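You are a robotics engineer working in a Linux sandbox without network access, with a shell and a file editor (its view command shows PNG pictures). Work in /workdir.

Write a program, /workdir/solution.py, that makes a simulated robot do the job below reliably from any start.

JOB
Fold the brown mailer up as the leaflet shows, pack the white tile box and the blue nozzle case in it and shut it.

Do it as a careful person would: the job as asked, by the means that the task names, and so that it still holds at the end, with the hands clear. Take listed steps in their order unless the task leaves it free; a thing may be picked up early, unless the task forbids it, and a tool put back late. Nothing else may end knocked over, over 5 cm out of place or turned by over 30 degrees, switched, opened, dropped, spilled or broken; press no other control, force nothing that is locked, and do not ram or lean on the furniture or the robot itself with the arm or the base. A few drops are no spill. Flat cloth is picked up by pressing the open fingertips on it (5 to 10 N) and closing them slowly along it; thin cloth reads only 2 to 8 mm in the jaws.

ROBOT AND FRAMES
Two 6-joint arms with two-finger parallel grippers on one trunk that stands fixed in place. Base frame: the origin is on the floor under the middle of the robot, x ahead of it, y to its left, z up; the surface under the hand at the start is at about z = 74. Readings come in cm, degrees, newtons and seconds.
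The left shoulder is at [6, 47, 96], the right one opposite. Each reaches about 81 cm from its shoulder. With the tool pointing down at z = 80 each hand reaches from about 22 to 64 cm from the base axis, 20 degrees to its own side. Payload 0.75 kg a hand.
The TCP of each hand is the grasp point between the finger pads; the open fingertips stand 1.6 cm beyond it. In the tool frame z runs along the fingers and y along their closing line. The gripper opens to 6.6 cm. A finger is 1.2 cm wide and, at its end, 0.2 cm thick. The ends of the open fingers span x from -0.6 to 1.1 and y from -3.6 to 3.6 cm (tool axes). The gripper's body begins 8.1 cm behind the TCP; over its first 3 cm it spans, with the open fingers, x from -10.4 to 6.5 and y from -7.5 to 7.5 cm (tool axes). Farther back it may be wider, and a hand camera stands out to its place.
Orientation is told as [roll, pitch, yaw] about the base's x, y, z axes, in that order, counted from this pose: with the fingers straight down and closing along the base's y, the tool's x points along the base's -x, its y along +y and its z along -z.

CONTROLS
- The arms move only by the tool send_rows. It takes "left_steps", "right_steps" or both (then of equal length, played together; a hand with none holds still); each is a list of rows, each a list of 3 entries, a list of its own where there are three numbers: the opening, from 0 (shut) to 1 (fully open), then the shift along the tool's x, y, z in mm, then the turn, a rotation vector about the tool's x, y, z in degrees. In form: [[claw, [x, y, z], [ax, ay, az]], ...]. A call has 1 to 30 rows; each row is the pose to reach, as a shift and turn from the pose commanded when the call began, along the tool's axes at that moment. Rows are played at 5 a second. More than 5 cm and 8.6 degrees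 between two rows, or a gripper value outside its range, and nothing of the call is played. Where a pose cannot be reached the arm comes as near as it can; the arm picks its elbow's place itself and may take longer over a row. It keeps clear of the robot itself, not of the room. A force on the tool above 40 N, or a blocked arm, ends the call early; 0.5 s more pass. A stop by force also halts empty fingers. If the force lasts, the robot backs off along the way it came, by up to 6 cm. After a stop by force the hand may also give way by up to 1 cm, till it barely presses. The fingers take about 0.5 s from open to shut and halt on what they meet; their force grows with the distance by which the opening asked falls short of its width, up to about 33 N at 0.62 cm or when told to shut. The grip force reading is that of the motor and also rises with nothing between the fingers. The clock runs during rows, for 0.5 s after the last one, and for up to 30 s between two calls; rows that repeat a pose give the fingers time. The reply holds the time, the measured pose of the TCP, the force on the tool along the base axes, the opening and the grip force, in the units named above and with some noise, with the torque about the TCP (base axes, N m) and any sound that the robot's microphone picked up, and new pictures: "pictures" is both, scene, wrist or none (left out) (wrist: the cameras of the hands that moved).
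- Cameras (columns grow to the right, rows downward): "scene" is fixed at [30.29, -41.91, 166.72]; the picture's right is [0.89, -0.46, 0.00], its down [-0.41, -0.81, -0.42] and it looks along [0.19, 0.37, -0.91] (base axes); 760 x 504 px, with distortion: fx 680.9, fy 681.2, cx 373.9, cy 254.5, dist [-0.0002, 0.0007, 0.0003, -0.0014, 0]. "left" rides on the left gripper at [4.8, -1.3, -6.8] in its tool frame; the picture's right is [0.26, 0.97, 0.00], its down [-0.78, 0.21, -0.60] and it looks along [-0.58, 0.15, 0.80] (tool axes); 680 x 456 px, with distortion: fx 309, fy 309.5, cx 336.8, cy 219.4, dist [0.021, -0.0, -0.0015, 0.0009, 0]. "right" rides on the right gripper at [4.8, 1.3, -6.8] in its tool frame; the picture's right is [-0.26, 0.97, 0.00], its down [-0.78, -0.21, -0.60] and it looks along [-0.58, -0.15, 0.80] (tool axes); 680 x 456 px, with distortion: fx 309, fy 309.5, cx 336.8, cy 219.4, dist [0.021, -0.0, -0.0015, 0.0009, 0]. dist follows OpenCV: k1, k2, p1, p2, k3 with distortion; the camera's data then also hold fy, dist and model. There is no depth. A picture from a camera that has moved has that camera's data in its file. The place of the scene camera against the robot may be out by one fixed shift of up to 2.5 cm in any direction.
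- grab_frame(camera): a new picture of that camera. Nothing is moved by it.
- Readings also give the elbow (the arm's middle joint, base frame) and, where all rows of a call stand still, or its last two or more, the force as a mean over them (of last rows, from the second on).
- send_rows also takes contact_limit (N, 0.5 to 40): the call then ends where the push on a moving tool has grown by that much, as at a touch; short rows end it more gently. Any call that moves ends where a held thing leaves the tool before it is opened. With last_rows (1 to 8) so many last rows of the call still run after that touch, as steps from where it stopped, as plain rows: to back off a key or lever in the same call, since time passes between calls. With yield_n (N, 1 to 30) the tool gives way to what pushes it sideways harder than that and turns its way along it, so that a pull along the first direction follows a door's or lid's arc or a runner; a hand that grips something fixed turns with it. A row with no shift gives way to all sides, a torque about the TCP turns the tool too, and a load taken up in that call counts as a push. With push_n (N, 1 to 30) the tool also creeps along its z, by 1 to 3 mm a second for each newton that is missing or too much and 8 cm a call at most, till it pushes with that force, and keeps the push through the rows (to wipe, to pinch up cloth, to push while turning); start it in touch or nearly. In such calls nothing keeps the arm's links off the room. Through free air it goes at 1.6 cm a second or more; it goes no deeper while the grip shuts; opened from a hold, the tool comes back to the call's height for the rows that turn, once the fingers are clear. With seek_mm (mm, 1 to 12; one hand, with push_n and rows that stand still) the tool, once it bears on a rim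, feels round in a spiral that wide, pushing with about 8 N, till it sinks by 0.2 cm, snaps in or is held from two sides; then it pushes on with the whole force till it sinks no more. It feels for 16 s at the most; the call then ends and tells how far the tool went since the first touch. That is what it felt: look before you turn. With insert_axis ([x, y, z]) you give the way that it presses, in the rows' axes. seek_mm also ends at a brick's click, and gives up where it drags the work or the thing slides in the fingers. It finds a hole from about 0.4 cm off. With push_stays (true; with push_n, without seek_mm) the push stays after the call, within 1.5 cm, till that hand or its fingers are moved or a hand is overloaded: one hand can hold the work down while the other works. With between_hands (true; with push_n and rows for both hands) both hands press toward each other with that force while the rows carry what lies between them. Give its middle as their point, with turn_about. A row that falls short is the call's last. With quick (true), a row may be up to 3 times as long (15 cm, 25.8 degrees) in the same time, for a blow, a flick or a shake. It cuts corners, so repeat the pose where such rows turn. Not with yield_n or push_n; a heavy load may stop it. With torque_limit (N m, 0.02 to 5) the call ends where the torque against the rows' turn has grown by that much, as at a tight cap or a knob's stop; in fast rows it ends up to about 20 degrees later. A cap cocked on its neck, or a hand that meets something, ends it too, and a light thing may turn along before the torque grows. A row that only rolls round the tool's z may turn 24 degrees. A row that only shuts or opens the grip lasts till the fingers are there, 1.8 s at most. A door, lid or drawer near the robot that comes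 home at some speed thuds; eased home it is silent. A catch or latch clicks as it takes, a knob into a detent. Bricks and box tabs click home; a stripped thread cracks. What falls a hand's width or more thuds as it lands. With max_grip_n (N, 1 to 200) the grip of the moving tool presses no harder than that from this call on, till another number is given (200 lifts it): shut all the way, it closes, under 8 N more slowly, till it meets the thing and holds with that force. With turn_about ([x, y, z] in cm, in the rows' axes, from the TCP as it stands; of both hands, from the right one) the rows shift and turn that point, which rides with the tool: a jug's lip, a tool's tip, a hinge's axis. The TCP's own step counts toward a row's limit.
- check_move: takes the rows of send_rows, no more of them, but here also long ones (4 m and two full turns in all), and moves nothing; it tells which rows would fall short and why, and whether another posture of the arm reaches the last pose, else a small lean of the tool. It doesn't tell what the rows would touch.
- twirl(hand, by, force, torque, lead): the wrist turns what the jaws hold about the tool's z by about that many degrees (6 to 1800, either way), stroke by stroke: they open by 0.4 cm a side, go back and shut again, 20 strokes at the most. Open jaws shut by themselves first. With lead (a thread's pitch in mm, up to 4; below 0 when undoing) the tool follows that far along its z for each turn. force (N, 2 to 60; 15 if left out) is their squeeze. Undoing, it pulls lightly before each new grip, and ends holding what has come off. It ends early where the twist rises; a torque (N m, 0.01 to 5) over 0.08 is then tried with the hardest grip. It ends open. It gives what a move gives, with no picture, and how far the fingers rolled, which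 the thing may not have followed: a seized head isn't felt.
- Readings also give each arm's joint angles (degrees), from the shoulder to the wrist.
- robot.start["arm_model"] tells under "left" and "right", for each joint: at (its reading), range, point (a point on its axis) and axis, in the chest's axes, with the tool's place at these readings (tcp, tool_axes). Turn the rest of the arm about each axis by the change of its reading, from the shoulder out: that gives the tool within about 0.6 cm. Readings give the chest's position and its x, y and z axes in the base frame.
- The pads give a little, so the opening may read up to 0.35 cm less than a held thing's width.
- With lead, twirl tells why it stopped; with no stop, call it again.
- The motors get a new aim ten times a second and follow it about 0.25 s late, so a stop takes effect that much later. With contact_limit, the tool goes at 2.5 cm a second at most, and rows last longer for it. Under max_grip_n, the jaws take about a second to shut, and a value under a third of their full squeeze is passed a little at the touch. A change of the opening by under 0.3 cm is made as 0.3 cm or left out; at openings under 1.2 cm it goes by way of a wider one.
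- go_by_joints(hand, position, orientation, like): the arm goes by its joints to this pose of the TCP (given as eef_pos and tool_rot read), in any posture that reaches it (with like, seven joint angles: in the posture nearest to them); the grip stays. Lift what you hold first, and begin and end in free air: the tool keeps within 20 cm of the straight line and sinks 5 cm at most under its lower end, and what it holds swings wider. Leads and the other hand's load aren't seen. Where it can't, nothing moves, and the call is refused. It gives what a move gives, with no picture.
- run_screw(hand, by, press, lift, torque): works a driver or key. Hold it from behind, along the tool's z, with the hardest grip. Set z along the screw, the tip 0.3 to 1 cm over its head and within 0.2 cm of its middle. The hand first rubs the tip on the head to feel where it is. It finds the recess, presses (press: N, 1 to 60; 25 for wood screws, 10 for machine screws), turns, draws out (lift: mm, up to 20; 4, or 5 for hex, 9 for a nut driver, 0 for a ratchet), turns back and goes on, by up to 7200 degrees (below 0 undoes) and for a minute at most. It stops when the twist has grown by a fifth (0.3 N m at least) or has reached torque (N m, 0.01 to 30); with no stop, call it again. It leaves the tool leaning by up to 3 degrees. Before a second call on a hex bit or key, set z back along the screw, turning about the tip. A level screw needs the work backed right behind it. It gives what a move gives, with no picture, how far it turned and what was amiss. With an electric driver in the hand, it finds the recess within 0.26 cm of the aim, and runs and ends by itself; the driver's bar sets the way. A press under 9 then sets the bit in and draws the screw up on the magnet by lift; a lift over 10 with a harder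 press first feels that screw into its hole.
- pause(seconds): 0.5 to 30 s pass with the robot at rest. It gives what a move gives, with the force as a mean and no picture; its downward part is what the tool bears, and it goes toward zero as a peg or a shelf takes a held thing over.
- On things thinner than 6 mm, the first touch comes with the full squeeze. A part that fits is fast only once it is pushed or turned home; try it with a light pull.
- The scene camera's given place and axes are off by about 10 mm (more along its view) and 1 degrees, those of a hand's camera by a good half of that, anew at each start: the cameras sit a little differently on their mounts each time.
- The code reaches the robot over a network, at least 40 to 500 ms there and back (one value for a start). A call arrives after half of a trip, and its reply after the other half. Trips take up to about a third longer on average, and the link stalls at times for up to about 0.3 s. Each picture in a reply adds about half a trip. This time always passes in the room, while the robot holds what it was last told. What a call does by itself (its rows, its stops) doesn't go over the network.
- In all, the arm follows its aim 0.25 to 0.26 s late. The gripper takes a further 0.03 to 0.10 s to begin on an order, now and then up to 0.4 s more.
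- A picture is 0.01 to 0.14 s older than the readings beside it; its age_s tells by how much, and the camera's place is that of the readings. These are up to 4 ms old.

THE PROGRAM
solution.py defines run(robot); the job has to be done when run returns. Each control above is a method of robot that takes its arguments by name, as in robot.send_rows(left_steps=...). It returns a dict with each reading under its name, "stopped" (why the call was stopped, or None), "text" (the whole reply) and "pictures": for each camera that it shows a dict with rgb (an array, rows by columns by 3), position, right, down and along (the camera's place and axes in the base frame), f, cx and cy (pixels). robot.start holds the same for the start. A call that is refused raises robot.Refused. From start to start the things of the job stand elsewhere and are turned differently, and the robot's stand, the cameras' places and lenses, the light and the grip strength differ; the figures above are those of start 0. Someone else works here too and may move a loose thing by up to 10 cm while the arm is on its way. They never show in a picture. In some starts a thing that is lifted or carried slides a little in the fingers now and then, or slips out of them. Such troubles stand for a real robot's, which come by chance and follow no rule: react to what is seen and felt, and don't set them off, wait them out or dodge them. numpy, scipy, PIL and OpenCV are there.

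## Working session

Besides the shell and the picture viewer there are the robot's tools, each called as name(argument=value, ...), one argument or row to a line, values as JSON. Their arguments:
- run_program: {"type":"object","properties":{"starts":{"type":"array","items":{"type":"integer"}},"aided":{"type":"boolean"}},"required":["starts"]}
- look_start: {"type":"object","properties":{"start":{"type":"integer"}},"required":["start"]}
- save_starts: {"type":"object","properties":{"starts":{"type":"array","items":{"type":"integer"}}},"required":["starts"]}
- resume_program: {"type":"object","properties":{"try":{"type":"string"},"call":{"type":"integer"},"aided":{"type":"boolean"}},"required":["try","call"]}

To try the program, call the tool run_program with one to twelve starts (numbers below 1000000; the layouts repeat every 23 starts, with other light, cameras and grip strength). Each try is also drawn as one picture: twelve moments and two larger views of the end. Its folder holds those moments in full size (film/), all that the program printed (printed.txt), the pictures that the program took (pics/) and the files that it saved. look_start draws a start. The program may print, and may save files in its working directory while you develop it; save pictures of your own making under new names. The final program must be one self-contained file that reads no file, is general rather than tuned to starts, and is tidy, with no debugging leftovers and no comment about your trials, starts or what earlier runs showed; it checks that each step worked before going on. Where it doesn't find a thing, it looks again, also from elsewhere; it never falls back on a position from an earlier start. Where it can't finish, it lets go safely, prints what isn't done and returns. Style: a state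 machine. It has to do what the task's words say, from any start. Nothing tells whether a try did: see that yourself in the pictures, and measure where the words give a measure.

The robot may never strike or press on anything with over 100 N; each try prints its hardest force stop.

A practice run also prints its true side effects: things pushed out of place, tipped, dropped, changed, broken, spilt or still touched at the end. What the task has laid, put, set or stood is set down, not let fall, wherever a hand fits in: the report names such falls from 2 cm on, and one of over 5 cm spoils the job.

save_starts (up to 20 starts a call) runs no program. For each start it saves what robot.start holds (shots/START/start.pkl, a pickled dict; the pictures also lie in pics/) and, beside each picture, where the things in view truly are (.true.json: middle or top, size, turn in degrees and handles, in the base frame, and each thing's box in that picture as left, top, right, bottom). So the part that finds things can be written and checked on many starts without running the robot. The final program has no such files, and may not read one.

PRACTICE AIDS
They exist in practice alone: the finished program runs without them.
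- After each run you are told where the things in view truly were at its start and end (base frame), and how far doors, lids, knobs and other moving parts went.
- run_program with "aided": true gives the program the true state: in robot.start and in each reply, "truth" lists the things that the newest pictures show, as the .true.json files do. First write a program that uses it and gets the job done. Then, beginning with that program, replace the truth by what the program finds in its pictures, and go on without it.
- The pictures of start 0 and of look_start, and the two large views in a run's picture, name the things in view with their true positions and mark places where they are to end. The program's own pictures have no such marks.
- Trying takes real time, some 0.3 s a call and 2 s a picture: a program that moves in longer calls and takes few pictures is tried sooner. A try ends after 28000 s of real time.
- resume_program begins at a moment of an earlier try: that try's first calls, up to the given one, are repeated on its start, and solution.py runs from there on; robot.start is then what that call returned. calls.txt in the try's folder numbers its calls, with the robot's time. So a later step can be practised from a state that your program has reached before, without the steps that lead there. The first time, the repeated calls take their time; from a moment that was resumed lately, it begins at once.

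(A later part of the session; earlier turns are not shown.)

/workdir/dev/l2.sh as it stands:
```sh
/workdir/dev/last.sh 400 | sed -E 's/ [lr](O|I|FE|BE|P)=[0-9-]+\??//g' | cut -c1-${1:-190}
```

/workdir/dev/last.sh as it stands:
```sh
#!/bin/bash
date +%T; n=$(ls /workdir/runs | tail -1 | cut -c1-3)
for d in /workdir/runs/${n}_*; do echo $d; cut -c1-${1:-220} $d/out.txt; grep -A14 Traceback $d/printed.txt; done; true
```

```bash
cd /workdir; dev/l2.sh 200
```

```text
13:32:54
/workdir/runs/044_start11
#177 wing held t=379.2 |r[ 8.2 -9.4  9.7] d[-0.1  0.1 -0.4] F[10  4  0] w0.2 |box[35.6, -1.0] 3 F=89 B=89 L=-43 lW=17?
#178 wing bent t=384.9 |r[ 4.7 -5.9 11.7] d[-0.1  0.2 -0.1] F[-14 -17  -2] w0.2 |box[35.7, -0.9] 3 t2 F=90 B=90 L=-24 lW=17? rW=120
#180 wing left t=389.8 |r[ 7.1 -9.5 15.7] d[ 0.1 -0.  -0.2] F[ 2  3 -6] w1.99 |box[35.6, -0.9] 3 t1 F=90 B=90 L=-40 lW=17 rW=62
#182 behind t=395.7 |r[ 7.4 -9.1 11.1] d[-0.1  0.4 -0.1] F[-8 -3  6] w4.56 |box[35.6, -0.9] 3 F=90 B=90 L=-40 lW=17? rW=64
#183 wing 155 t=398.6 |r[ 8.2 -4.6 11.2] d[ 0.6 -0.6  0.2] F[-8 -7  5] w1.64 |box[35.7, -0.8] 4 F=90 B=90 L=-40 lW=17? rW=152
#184 wing flat t=400.9 |r[ 8.8 -4.1 10.7] d[ 0.7 -0.5  0.1] F[-7 -8  6] w0.59 |box[35.9, -0.7] 5 F=90 B=90 L=-41 lW=17? rW=172
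#185 wing out t=403.6 |r[  7.3 -11.9  11.4] d[0.1 0.1 0. ] F[ 9  3 -9] w4.95 |box[35.8, -0.7] 4 F=90 B=90 L=-41? lW=17 rW=93
#188 left it t=409.4 |l[-4.5 12.1 10.2] d[0.2 0.1 0. ] F[ 7 -9 -3] w2.69 |box[35.7, -0.8] 3 F=90 B=90? L=-44 lW=17 rW=93
#192 took t=422.4 |r[-4.7 -4.9  3.8] d[-0.1 -0.1 -0. ] F[-1 -1 12] w0.2 |box[35.6, -0.8] 3 F=90 B=90 L=-44? lW=17 rW=93
#195 wing held t=432.6 |l[ 7.5  9.7 10.1] d[-0.2  0.3 -0.5] F[-2  2  3] w0.2 |box[35.6, -0.8] 3 F=90 B=90 L=-45 lW=18 rW=93?
#196 wing bent t=438.0 |l[ 5.   6.4 11.5] d[ 0.3  0.3 -0.3] F[-12  19  -4] w0.2 |box[35.4, -0.6] 5 F=89 B=87 L=-26 lW=118 rW=93?
#198 wing left t=442.9 |l[ 7.1  9.6 15.7] d[ 0.2  0.2 -0.3] F[ 1 -1 -6] w1.99 |box[35.6, -0.8] 3 F=90 B=89 L=-42 lW=61 rW=92
#200 behind t=449.2 |l[ 7.6  9.3 11.2] d[-0.2 -0.2  0.2] F[-6  5  5] w4.6 |box[35.6, -0.8] 3 F=90 B=89 L=-42 lW=64 rW=92?
#201 wing 155 t=452.2 |l[ 8.5  4.3 11. ] d[0.5 0.4 0. ] F[-8  8  6] w1.79 |box[35.8, -0.9] 2 F=90 B=90 L=-43 lW=151 rW=92?
#202 wing flat t=453.9 |l[ 8.9  4.  10.6] d[0.5 0.4 0.1] F[-7  8  8] w0.59 |box[35.8, -1.0] 2 F=90 B=90 L=-43 lW=172 rW=92?
#203 wing out t=456.6 |l[ 7.3 12.  11.3] d[-0.2 -0.   0.1] F[  8  -3 -10] w4.91 |box[35.8, -1.0] 2 F=90 B=90 L=-43? lW=92 rW=92
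#207 tuck t=468.4 |l[12.4  5.1 14.4] d[-0.2 -0.1  0.1] F[-6  5  5] w0.2 |box[35.8, -1.0] 2 F=90 B=90 L=-41 lW=92 T=-3 rW=92
#208 tuck 85 t=472.8 |l[ 8.6  5.3 15.1] d[0.  0.1 0.3] F[ 9 -3 -5] w0.2 |box[35.7, -1.0] 2 F=90 B=90 L=-34 lW=92 T=78 rW=92
#210 left it t=477.3 |r[ -4.4 -11.9  10.1] d[ 0.2  0.1 -0.1] F[ 9  8 -3] w2.69 |box[35.8, -1.0] 2 F=90? B=90 L=-34 lW=92 T=78 rW=92
#212 carry -20 85 t=482.6 |l[ 5.5  5.5 15.7] d[-0.   0.3 -0. ] F[ 7 -3 -7] w0.2 |box[35.7, -1.1] 1 F=90 B=90 L=-18 lW=92 T=82 rW=92
#213 carry 0 85 t=484.6 |l[ 2.   5.3 15.3] d[-0.2  0.1 -0.1] F[ 6 -3 -2] w0.2 |box[35.8, -1.3] 1 F=90 B=91 L=4 lW=92 T=81 rW=92
#214 carry 15 80 t=486.3 |l[-0.7  5.2 14.3] d[-0.6 -0.  -0.4] F[ 6 -4 -5] w0.2 |box[36.0, -1.4] 0 F=90 B=91 L=23 lW=92 T=70 rW=92
#215 carry 28 75 t=488.0 |l[-2.3  5.2 13. ] d[-0.4  0.  -0.6] F[ 5 -1  5] w0.2 |box[36.0, -1.4] 0 F=90 B=91 L=36 lW=92 T=66 rW=92
#216 carry 36 75 t=489.4 |l[-3.2  5.2 12.2] d[-0.3  0.  -0.4] F[ 2 -1  5] w0.2 |box[36.0, -1.4] 0 t1 F=90 B=91 L=42 lW=92 T=66 rW=92
#217 carry 42 85 t=490.9 |l[-3.9  5.2 11. ] d[-0.5  0.  -0.4] F[-1  2  6] w0.2 |box[36.1, -1.5] 0 t3 F=90 B=91 L=48 lW=92 T=74 rW=92
#224 on corner t=503.4 |r[-1.8 -0.3 10. ] d[-0.1  0.2 -0.3] F[ 8 14  2] w5.73 |l[-4.3  5.7 10.8] d[-0.5  0.1 -0.6] F[0 0 1] w0.2 |box[36.0, -1.1] 1 t1 F=90 B=91 L=51 lW=92 T=73 rW=92
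#225 opened t=504.9 |r[-1.7 -0.3 10. ] d[-0.1  0.1 -0.3] F[ 8 11  1] w5.73 |l[-3.8  5.1 11.1] d[-0.  -0.1 -0.2] F[-6  4  5] w0.78 |box[36.4, -1.4] 1 F=90 B=91 L=52 lW=92 T=64 rW=92
#226 let go t=506.9 |r[-2.  -0.2 10. ] d[-0.3  0.3 -0.3] F[ 7 10  0] w5.73 |l[-3.8  9.8 11.3] d[-0.  -0.2  0. ] F[  6  -4 -10] w0.78 |box[36.3, -1.1] 3 F=90 B=91 L=53 lW=92 T=61 rW=92
#228 corner 46 92 t=509.8 |r[-1.8 -0.3  9.6] d[-0.3  0.1 -0.3] F[12 16 -1] w5.15 |box[37.3, -1.0] 3 F=90 B=91 L=57 lW=92 T=60 rW=92
#229 corner 48 104 t=511.5 |r[-1.8 -0.4  9.1] d[-0.5  0.1 -0.4] F[11 15 -2] w4.88 |box[37.8, -1.0] 4 F=90 B=91 L=62 lW=92 T=60 rW=92
#230 corner 50 113 t=513.0 |r[-1.6 -0.4  8.8] d[-0.4  0.1 -0.4] F[ 8 14 -2] w4.37 |box[38.3, -0.9] 4 F=90 B=91 L=65 lW=92 T=60 rW=92
#231 corner 56 113 t=514.6 |r[-1.7 -0.4  8.1] d[-0.4  0.  -0.3] F[ 8 13 -2] w4.37 |box[38.3, -0.9] 4 F=90 B=91 L=70 lW=92 T=58 rW=92
#232 corner 63 112 t=516.3 |r[-1.8 -0.4  7.4] d[-0.4  0.  -0.3] F[ 6 13 -2] w4.68 |box[38.4, -0.9] 4 F=90 B=91 L=74 lW=92 T=57 rW=92
#233 open t=518.0 |r[-2.7 -0.4  7.5] d[-0.2  0.  -0.3] F[ -9 -12   2] w6.59 |box[39.4, -0.8] 5 F=90 B=91 L=70 lW=92 T=55 rW=92
#234 press 72 t=519.5 |r[-2.9 -0.5  6.8] d[-0.1 -0.  -0.3] F[ 0 -1  4] w6.59 |box[39.4, -0.9] 5 F=90 B=91 L=77 lW=92 T=47 rW=92
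#235 press 81 t=521.0 |r[-3.1 -0.6  6.2] d[-0.1 -0.1 -0.3] F[3 2 6] w6.59 |box[39.3, -1.0] 5 F=90 B=91 L=84 lW=92 T=47 rW=92
#236 press 90 t=522.6 |r[-3.1 -0.6  6. ] d[-0.  -0.1  0.2] F[-4 -4 13] w6.55 |box[39.3, -1.0] 5 F=90 B=91 L=86 lW=92 T=38 rW=92
#237 press 91 t=523.9 |r[-3.1 -0.5  5.9] d[-0.  -0.1  0.2] F[ 0  0 19] w6.59 |box[39.3, -1.0] 5 F=90 B=91 L=86 lW=92 T=34 rW=92
#238 lifted t=525.9 |r[-3.2 -0.1 11.5] d[-0.1  0.3 -0.2] F[ 0  2 -7] w6.55 |box[39.3, -1.0] 5 F=90 B=91 L=54 lW=92 T=42 rW=92
#240 end t=530.1 |box[39.3, -1.0] 5 F=90? B=91? L=47 lW=92 T=42 rW=92
```

```bash
cd /workdir && ls && ls dev src runs | head -120 && wc -l src/*.py dev/*.py
```

```text
dev
pics
runs
shots
solution.py
src
start0
dev:
__pycache__
base0.py
bot.py
cal1.py
cal11.pkl
cal2.py
cal3.py
chk.py
dims.py
dry.py
flat.py
fr1.py
fr2.py
fr3.py
geo.py
go.sh
hull.py
kin.py
l2.sh
lab.py
last.sh
lock
mont.py
rect.py
srch.py
steps.py

runs:
003_start0
004_start11
004_start6
005_start11
006_start11
007_start11
008_start11
009_start11
010_start11
011_start11
012_start11
013_start11
014_start11
015_start11
016_start11
017_start11
018_start11
019_start11
020_start11
021_start11
022_start11
023_start11
024_start11
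025_start11
026_start11
027_start11
028_start11
029_start11
030_start11
031_start11
032_start11
033_start11
034_start11
035_start11
036_start11
037_start11
038_start11
039_start11
040_start11
041_start11
042_start11
043_start11
044_start11

src:
a_motion.py
b_mailer.py
  289 src/a_motion.py
   58 src/b_mailer.py
   19 dev/base0.py
  214 dev/bot.py
   25 dev/cal1.py
   29 dev/cal2.py
   21 dev/cal3.py
   15 dev/chk.py
   24 dev/dims.py
    4 dev/dry.py
   55 dev/flat.py
   21 dev/fr1.py
   26 dev/fr2.py
   32 dev/fr3.py
   80 dev/geo.py
   16 dev/hull.py
   34 dev/kin.py
   82 dev/lab.py
   12 dev/mont.py
   18 dev/rect.py
   28 dev/srch.py
  172 dev/steps.py
 1274 total
```

```bash
cd /workdir && cat src/a_motion.py src/b_mailer.py
```

```text
import cv2
import numpy as np
from collections import namedtuple
from scipy.optimize import least_squares
from scipy.spatial import cKDTree
from scipy.spatial.transform import Rotation

# Units are cm, degrees and newtons throughout.
EX, EY, EZ = np.eye(3)
ZERO = np.zeros(3)
SIDE = {"left": 1, "right": -1}
OTHER = {"left": "right", "right": "left"}


class Trouble(Exception):
    """A step cannot be finished."""


# ---------------------------------------------------------------- geometry

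def sin(a):
    return np.sin(np.radians(a))


def cos(a):
    return np.cos(np.radians(a))


def vec(*v):
    return np.array(v, float)


def norm(v):
    return float(np.linalg.norm(v))


def unit(v):
    return np.asarray(v, float) / norm(v)


def rot(v):
    """Rotation matrix of a rotation vector."""
    return cv2.Rodrigues(np.radians(np.asarray(v, float)))[0]


def rotvec(R):
    return Rotation.from_matrix(R).as_rotvec(degrees=True)


def tool(z, x):
    """Tool axes with the fingers along z and the camera side toward x."""
    z = unit(z)
    x = unit(x - z * (x @ z))
    return np.stack([x, np.cross(z, x), z], 1)


def aim(hand, azimuth, elevation, roll):
    """Tool axes for a hand that reaches in from its own side of the mailer.

    Azimuth swings the wrist toward the lid. At roll 0 the camera hangs below
    the fingers, at -90 it faces the robot, at 180 it is on top."""
    s = SIDE[hand]
    flat = vec(sin(azimuth), s * cos(azimuth), 0)
    below = flat * sin(elevation) - EZ * cos(elevation)
    across = vec(cos(azimuth), -s * sin(azimuth), 0)
    return tool(-flat * cos(elevation) - EZ * sin(elevation), below * cos(roll) + across * sin(roll))


# -------------------------------------------------------------------- arms

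# A goal for a hand in the mailer's frame: the point midway between the
# fingertips, the tool's axes, the opening and the force that it is to exert.
Key = namedtuple("Key", "p R grip force", defaults=[ZERO])

TIP = 1.6
HALF_OPENING = 3.3
JOINTS = [0, 1, 3, 4, 5, 6]
JOINT_STIFFNESS = vec(.75, 4, 4, .175, .65, .175)
JOINT_LAG = vec(.18, .75, .5, .1, .3, .25)
JOINT_SAG = vec(0, .45, -.1, 0, .1, 0)


def finger_key(p, R, grip, side, force=ZERO):
    """The key that puts the pad of the finger on the given side at p."""
    y = R[:, 1] * np.sign(R[:, 1] @ side)
    return Key(p - y * HALF_OPENING * grip - .45 * R[:, 0], R, grip, force)


class Arm:
    """Kinematics of one arm, its calibration and what it has been told."""

    def __init__(self, name, start):
        model = start["arm_model"][name]
        chest = vec(0, 0, round(start["chest position"][2]))
        self.name = name
        self.zero = np.array(model["at"])[JOINTS]
        self.limits = np.array(model["range"])[JOINTS]
        self.points = np.array(model["point"])[JOINTS] + chest
        self.axes = np.array([unit(a) for a in np.array(model["axis"])[JOINTS]])
        self.tcp = np.array(model["tcp"]) + chest
        self.tcp_axes = Rotation.from_matrix(np.array(model["tool_axes"]).T).as_matrix()
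        self.shoulder = vec(6, 47 * SIDE[name], chest[2])
        # Joint offsets, camera shift and turn, shoulder shift and turn.
        self.errors = np.zeros(18)
        self.grip = 1.0
        self.lagging = np.zeros(6)
        self.sag = JOINT_SAG.copy()
        self.read(start)
        self.reset()

    def chain(self, q):
        R, t, points, axes = np.eye(3), ZERO, [], []
        for point, axis, angle in zip(self.points, self.axes, q - self.zero):
            points.append(R @ point + t)
            axes.append(R @ axis)
            Q = rot(axis * angle)
            t, R = t + R @ (point - Q @ point), R @ Q
        return R @ self.tcp + t, R @ self.tcp_axes, np.array(points), np.array(axes)

    def invert(self, p, R, q):
        """Joint angles near q for a pose as the motors read it, and what is left over."""
        weight = vec(1, 1, 1, .3, .3, .3)
        for _ in range(40):
            p_now, R_now, points, axes = self.chain(q)
            miss = np.r_[p - p_now, rotvec(R @ R_now.T)] * weight
            if norm(miss) < .005:
                break
            J = np.vstack([np.radians(np.cross(axes, p_now - points)).T, axes.T]) * weight[:, None]
            dq = np.linalg.solve(J.T @ J + 1e-4 * np.eye(6), J.T @ miss)
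            q = np.clip(q + dq * min(1, 15 / np.abs(dq).max()), *self.limits.T)
        return q, norm(miss)

    def true_tcp(self, q, errors=None):
        e = self.errors if errors is None else errors
        p, R = self.chain(q + e[:6])[:2]
        B = rot(e[15:])
        return B @ (p - self.shoulder) + self.shoulder + e[12:15], B @ R

    def tip(self, q):
        p, R = self.true_tcp(q)
        return p + TIP * R[:, 2], R

    def solve(self, tip, R, q):
        e = self.errors
        B = rot(e[15:])
        p = B.T @ (tip - TIP * R[:, 2] - self.shoulder - e[12:15]) + self.shoulder
        q, miss = self.invert(p, B.T @ R, q + e[:6])
        return q - e[:6], miss

    def read(self, reply):
        R = Rotation.from_euler("xyz", reply[self.name + "_tool_rot"], degrees=True).as_matrix()
        q = np.array(reply[self.name + "_joint angles"])[JOINTS]
        self.measured = self.invert(np.array(reply[self.name + "_eef_pos"]), R * [-1, 1, -1], q)[0]
        self.width = reply[self.name + "_gripper_width"]

    def reset(self):
        """After a stop the robot takes the pose where it stands as the commanded one."""
        self.goal = self.measured.copy()
        self.force = ZERO
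        self.command = self.chain(self.goal)[:2]

    def lead(self, q, force):
        """The pose to command so that the soft joints stand at q and exert this force."""
        self.lagging = np.clip(self.lagging + (q - self.goal) / .25, -1, 1)
        self.goal, self.force = q, force
        p, R, points, axes = self.chain(q)
        torque = np.cross(axes, p + TIP * R[:, 2] - points) @ force / 100
        return self.chain(q + JOINT_LAG * self.lagging - self.sag + torque / JOINT_STIFFNESS)[:2]


class Rig:
    """Moves both hands through keys that are given in the mailer's frame."""

    def __init__(self, robot):
        self.robot = robot
        self.arms = {name: Arm(name, robot.start) for name in SIDE}
        self.origin, self.axes = vec(35, 0, 74), np.eye(3)

    def call(self, control, **arguments):
        reply = getattr(self.robot, control)(**arguments)
        if "left_eef_pos" in reply:
            for arm in self.arms.values():
                arm.read(reply)
        return reply

    def local(self, p, R):
        return self.axes.T @ (p - self.origin), self.axes.T @ R

    def key(self, hand):
        """What the hand was last told."""
        arm = self.arms[hand]
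        return Key(*self.local(*arm.tip(arm.goal)), arm.grip, self.axes.T @ arm.force)

    def at(self, hand):
        """Where the fingertips have got to."""
        arm = self.arms[hand]
        return self.local(*arm.tip(arm.measured))[0]

    def lag(self, hand):
        return self.key(hand).p - self.at(hand)

    def joints(self, hand, p, R, q):
        q, miss = self.arms[hand].solve(self.origin + self.axes @ p, self.axes @ R, q)
        if miss > .5:
            raise Trouble(f"a pose is out of the {hand} arm's reach")
        return q

    def posture(self, hand, key):
        """Joint angles for a key with the wrist bent downward, or None if it is out of reach."""
        arm = self.arms[hand]
        for forearm, roll in ((0, 0), (70, -110), (-70, 110), (40, 110), (-40, -110)):
            q, miss = arm.solve(self.origin + self.axes @ key.p, self.axes @ key.R, vec(45, 35, 95, forearm, 50, roll))
            if miss < .1 and q[4] > 0 and q[2] > 25:
                return q
        return None

    def travel(self, paths, **options):
        """Move through free air by the joints; each hand goes through its keys at its own pace."""
        plan = {}
        for hand, keys in paths.items():
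            arm, plan[hand] = self.arms[hand], []
            q = arm.goal
            for key in keys:
                end = self.posture(hand, key)
                if end is None:
                    raise Trouble(f"a pose is out of the {hand} arm's reach")
                way = [arm.tip(q + (end - q) * u) for u in np.linspace(0, 1, 9)]
                count = int(np.ceil(8 * max(max(norm(b[0] - a[0]) / 3.8, norm(rotvec(a[1].T @ b[1])) / 7.8, .1)
                                            for a, b in zip(way, way[1:]))))
                plan[hand] += [(q + (end - q) * u, key.grip, ZERO) for u in np.arange(1, count + 1) / count]
                q = end
        count = max(map(len, plan.values()))
        return self.play({hand: rows + rows[-1:] * (count - len(rows)) for hand, rows in plan.items()}, **options)

    def go(self, paths, step=.7, turn=6.5, dwell=0, **options):
        """Play each hand's keys in straight lines; keys of the same index are reached together."""
        last = {hand: self.key(hand) for hand in paths}
        plan = {hand: [] for hand in paths}
        for i in range(max(map(len, paths.values()))):
            goal = {hand: keys[min(i, len(keys) - 1)] for hand, keys in paths.items()}
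            count = int(np.ceil(max(max(1, norm(goal[h].p - a.p) / step, norm(rotvec(a.R.T @ goal[h].R)) / turn,
                                        norm((goal[h].force - a.force) * [1, 1, .3]) / 2) for h, a in last.items())))
            for hand, a in last.items():
                b = goal[hand]
                q = plan[hand][-1][0] if plan[hand] else self.arms[hand].goal
                swing = rotvec(a.R.T @ b.R)
                for u in np.arange(1, count + 1) / count:
                    q = self.joints(hand, a.p + (b.p - a.p) * u, a.R @ rot(swing * u), q)
                    plan[hand].append((q, a.grip + (b.grip - a.grip) * u, a.force + (b.force - a.force) * u))
            last = goal
        return self.play({hand: rows + rows[-1:] * dwell for hand, rows in plan.items()}, **options)

    def play(self, plan, **options):
        """Send rows of joint goals, opening and force. Tells whether all were played."""
        poses = {hand: [(*self.arms[hand].command, self.arms[hand].grip)] for hand in plan}
        for rows in zip(*plan.values()):
            ends = {h: (*self.arms[h].lead(q, self.axes @ force), grip) for h, (q, grip, force) in zip(plan, rows)}
            moves = {h: (p - poses[h][-1][0], rotvec(poses[h][-1][1].T @ R)) for h, (p, R, _) in ends.items()}
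            count = int(np.ceil(max(max(1, norm(d) / 4.8, norm(w) / 8.3) for d, w in moves.values())))
            for hand, (d, w) in moves.items():
                p, R, _ = poses[hand][-1]
                poses[hand] += [(p + d * u, R @ rot(w * u), ends[hand][2]) for u in np.arange(1, count + 1) / count]
        for i in range(0, len(next(iter(poses.values()))) - 1, 30):
            steps = {}
            for hand, track in poses.items():
                (p0, R0, _), *batch = track[i:i + 31]
                steps[hand + "_steps"] = [[float(np.clip(grip, 0, 1)), (10 * R0.T @ (p - p0)).tolist(),
                                           rotvec(R0.T @ R).tolist()] for p, R, grip in batch]
                self.arms[hand].command, self.arms[hand].grip = batch[-1][:2], batch[-1][2]
            reply = self.call("send_rows", **steps, **options)
            short = [hand for hand in SIDE if hand + " hand out of reach" in reply["text"]]
            for hand in SIDE if reply["stopped"] else short:
                self.arms[hand].reset()
            if reply["stopped"] or short:
                return False
        return True

    def settle(self, *hands, tolerance=.12):
        """In free air, trim the joints' commands until the fingertips are at their goal."""
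        for _ in range(3):
            off = [hand for hand in hands if norm(self.lag(hand)) > tolerance]
            if not off:
                return
            for arm in map(self.arms.get, off):
                miss = arm.goal - arm.measured
                miss[np.abs(miss) < .06] = 0
                arm.sag = arm.sag - miss * np.where(np.sign(miss) * arm.lagging > .9, .8, .3)
                arm.lagging = np.where(miss != 0, np.sign(miss), arm.lagging)
            self.play({hand: [(self.arms[hand].goal, self.arms[hand].grip, ZERO)] * 2 for hand in off})


# ------------------------------------------------------------------ mailer
# The mailer's frame has its origin on the table under the middle of the base,
# x toward the lid, y to the left. Outlines are those of the flat blank.

CARD = .28
Panel = namedtuple("Panel", "parent hinge out outline")


def arc(x, y, radius, start, end, count):
    return [(x + radius * cos(a), y + radius * sin(a)) for a in np.linspace(start, end, count)]


def mirrored(half):
    return half + [(x, -y) for x, y in half[::-1]]


def lay_out_panels():
    panels = {
        "base": Panel(None, ZERO, EX, mirrored([(-4.64, 8.33), (4.64, 8.33)])),
        "front": Panel("base", -4.64 * EX, -EX, mirrored(arc(-10.7, 0, 1.1, 15, 90, 4) + [(-10.7, 8), (-4.64, 8)])),
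        "back": Panel("base", 4.64 * EX, EX, mirrored([(4.64, 8), (10.75, 8)])),
        "lid": Panel("back", 10.75 * EX, EX, mirrored([(10.75, 7.2), (19.7, 7.2)])),
        "tuck": Panel("lid", 19.7 * EX, EX, mirrored([(19.7, 6.7)] + arc(22.9, 4.4, 2.3, 90, 0, 5))),
    }
    ear = [(4.95, 8), (10.55, 8), (10.45, 9.7), (8.9, 12.2), (5.3, 12.2), (4.95, 11.9)]
    wing = [(10.95, 7.2), (11.6, 9.2), (13, 11), (14.9, 12.3), (17.2, 12.3), (19.1, 7.2)]
    for side, s in SIDE.items():
        for name, parent, outline in (
                ("front ear", "front", [(-x, y) for x, y in ear]),
                ("back ear", "back", ear),
                ("wing", "lid", wing),
                ("outer", "base", [(-4.78, 8.33), (4.78, 8.33), (4.78, 14.43), (-4.78, 14.43)]),
                ("top", side + " outer", [(-4.38, 14.43), (4.38, 14.43), (4.38, 15.1), (-4.38, 15.1)]),
                ("inner", side + " top", [(-4.35, 15.1), (4.35, 15.1), (4.05, 21.05), (-4.05, 21.05)])):
            panels[f"{side} {name}"] = Panel(parent, s * outline[0][1] * EY, s * EY, [(x, s * y) for x, y in outline])
    return panels


PANELS = lay_out_panels()


def fold(angles):
    """Turn and shift of every panel for the given crease angles."""
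    poses = {"base": (np.eye(3), ZERO)}
    for name, panel in list(PANELS.items())[1:]:
        R, t = poses[panel.parent]
        Q = rot(np.cross(panel.out, EZ) * angles.get(name, 0))
        hinge = panel.hinge + EZ * CARD / 2
        poses[name] = R @ Q, t + R @ (hinge - Q @ hinge)
    return poses


def spot(angles, name, x, y, z=0.0):
    """Where a point of the flat blank lies once folded, and the way its panel's inner face looks."""
    R, t = fold(angles)[name]
    return R @ vec(x, y, z) + t, R[:, 2]
```

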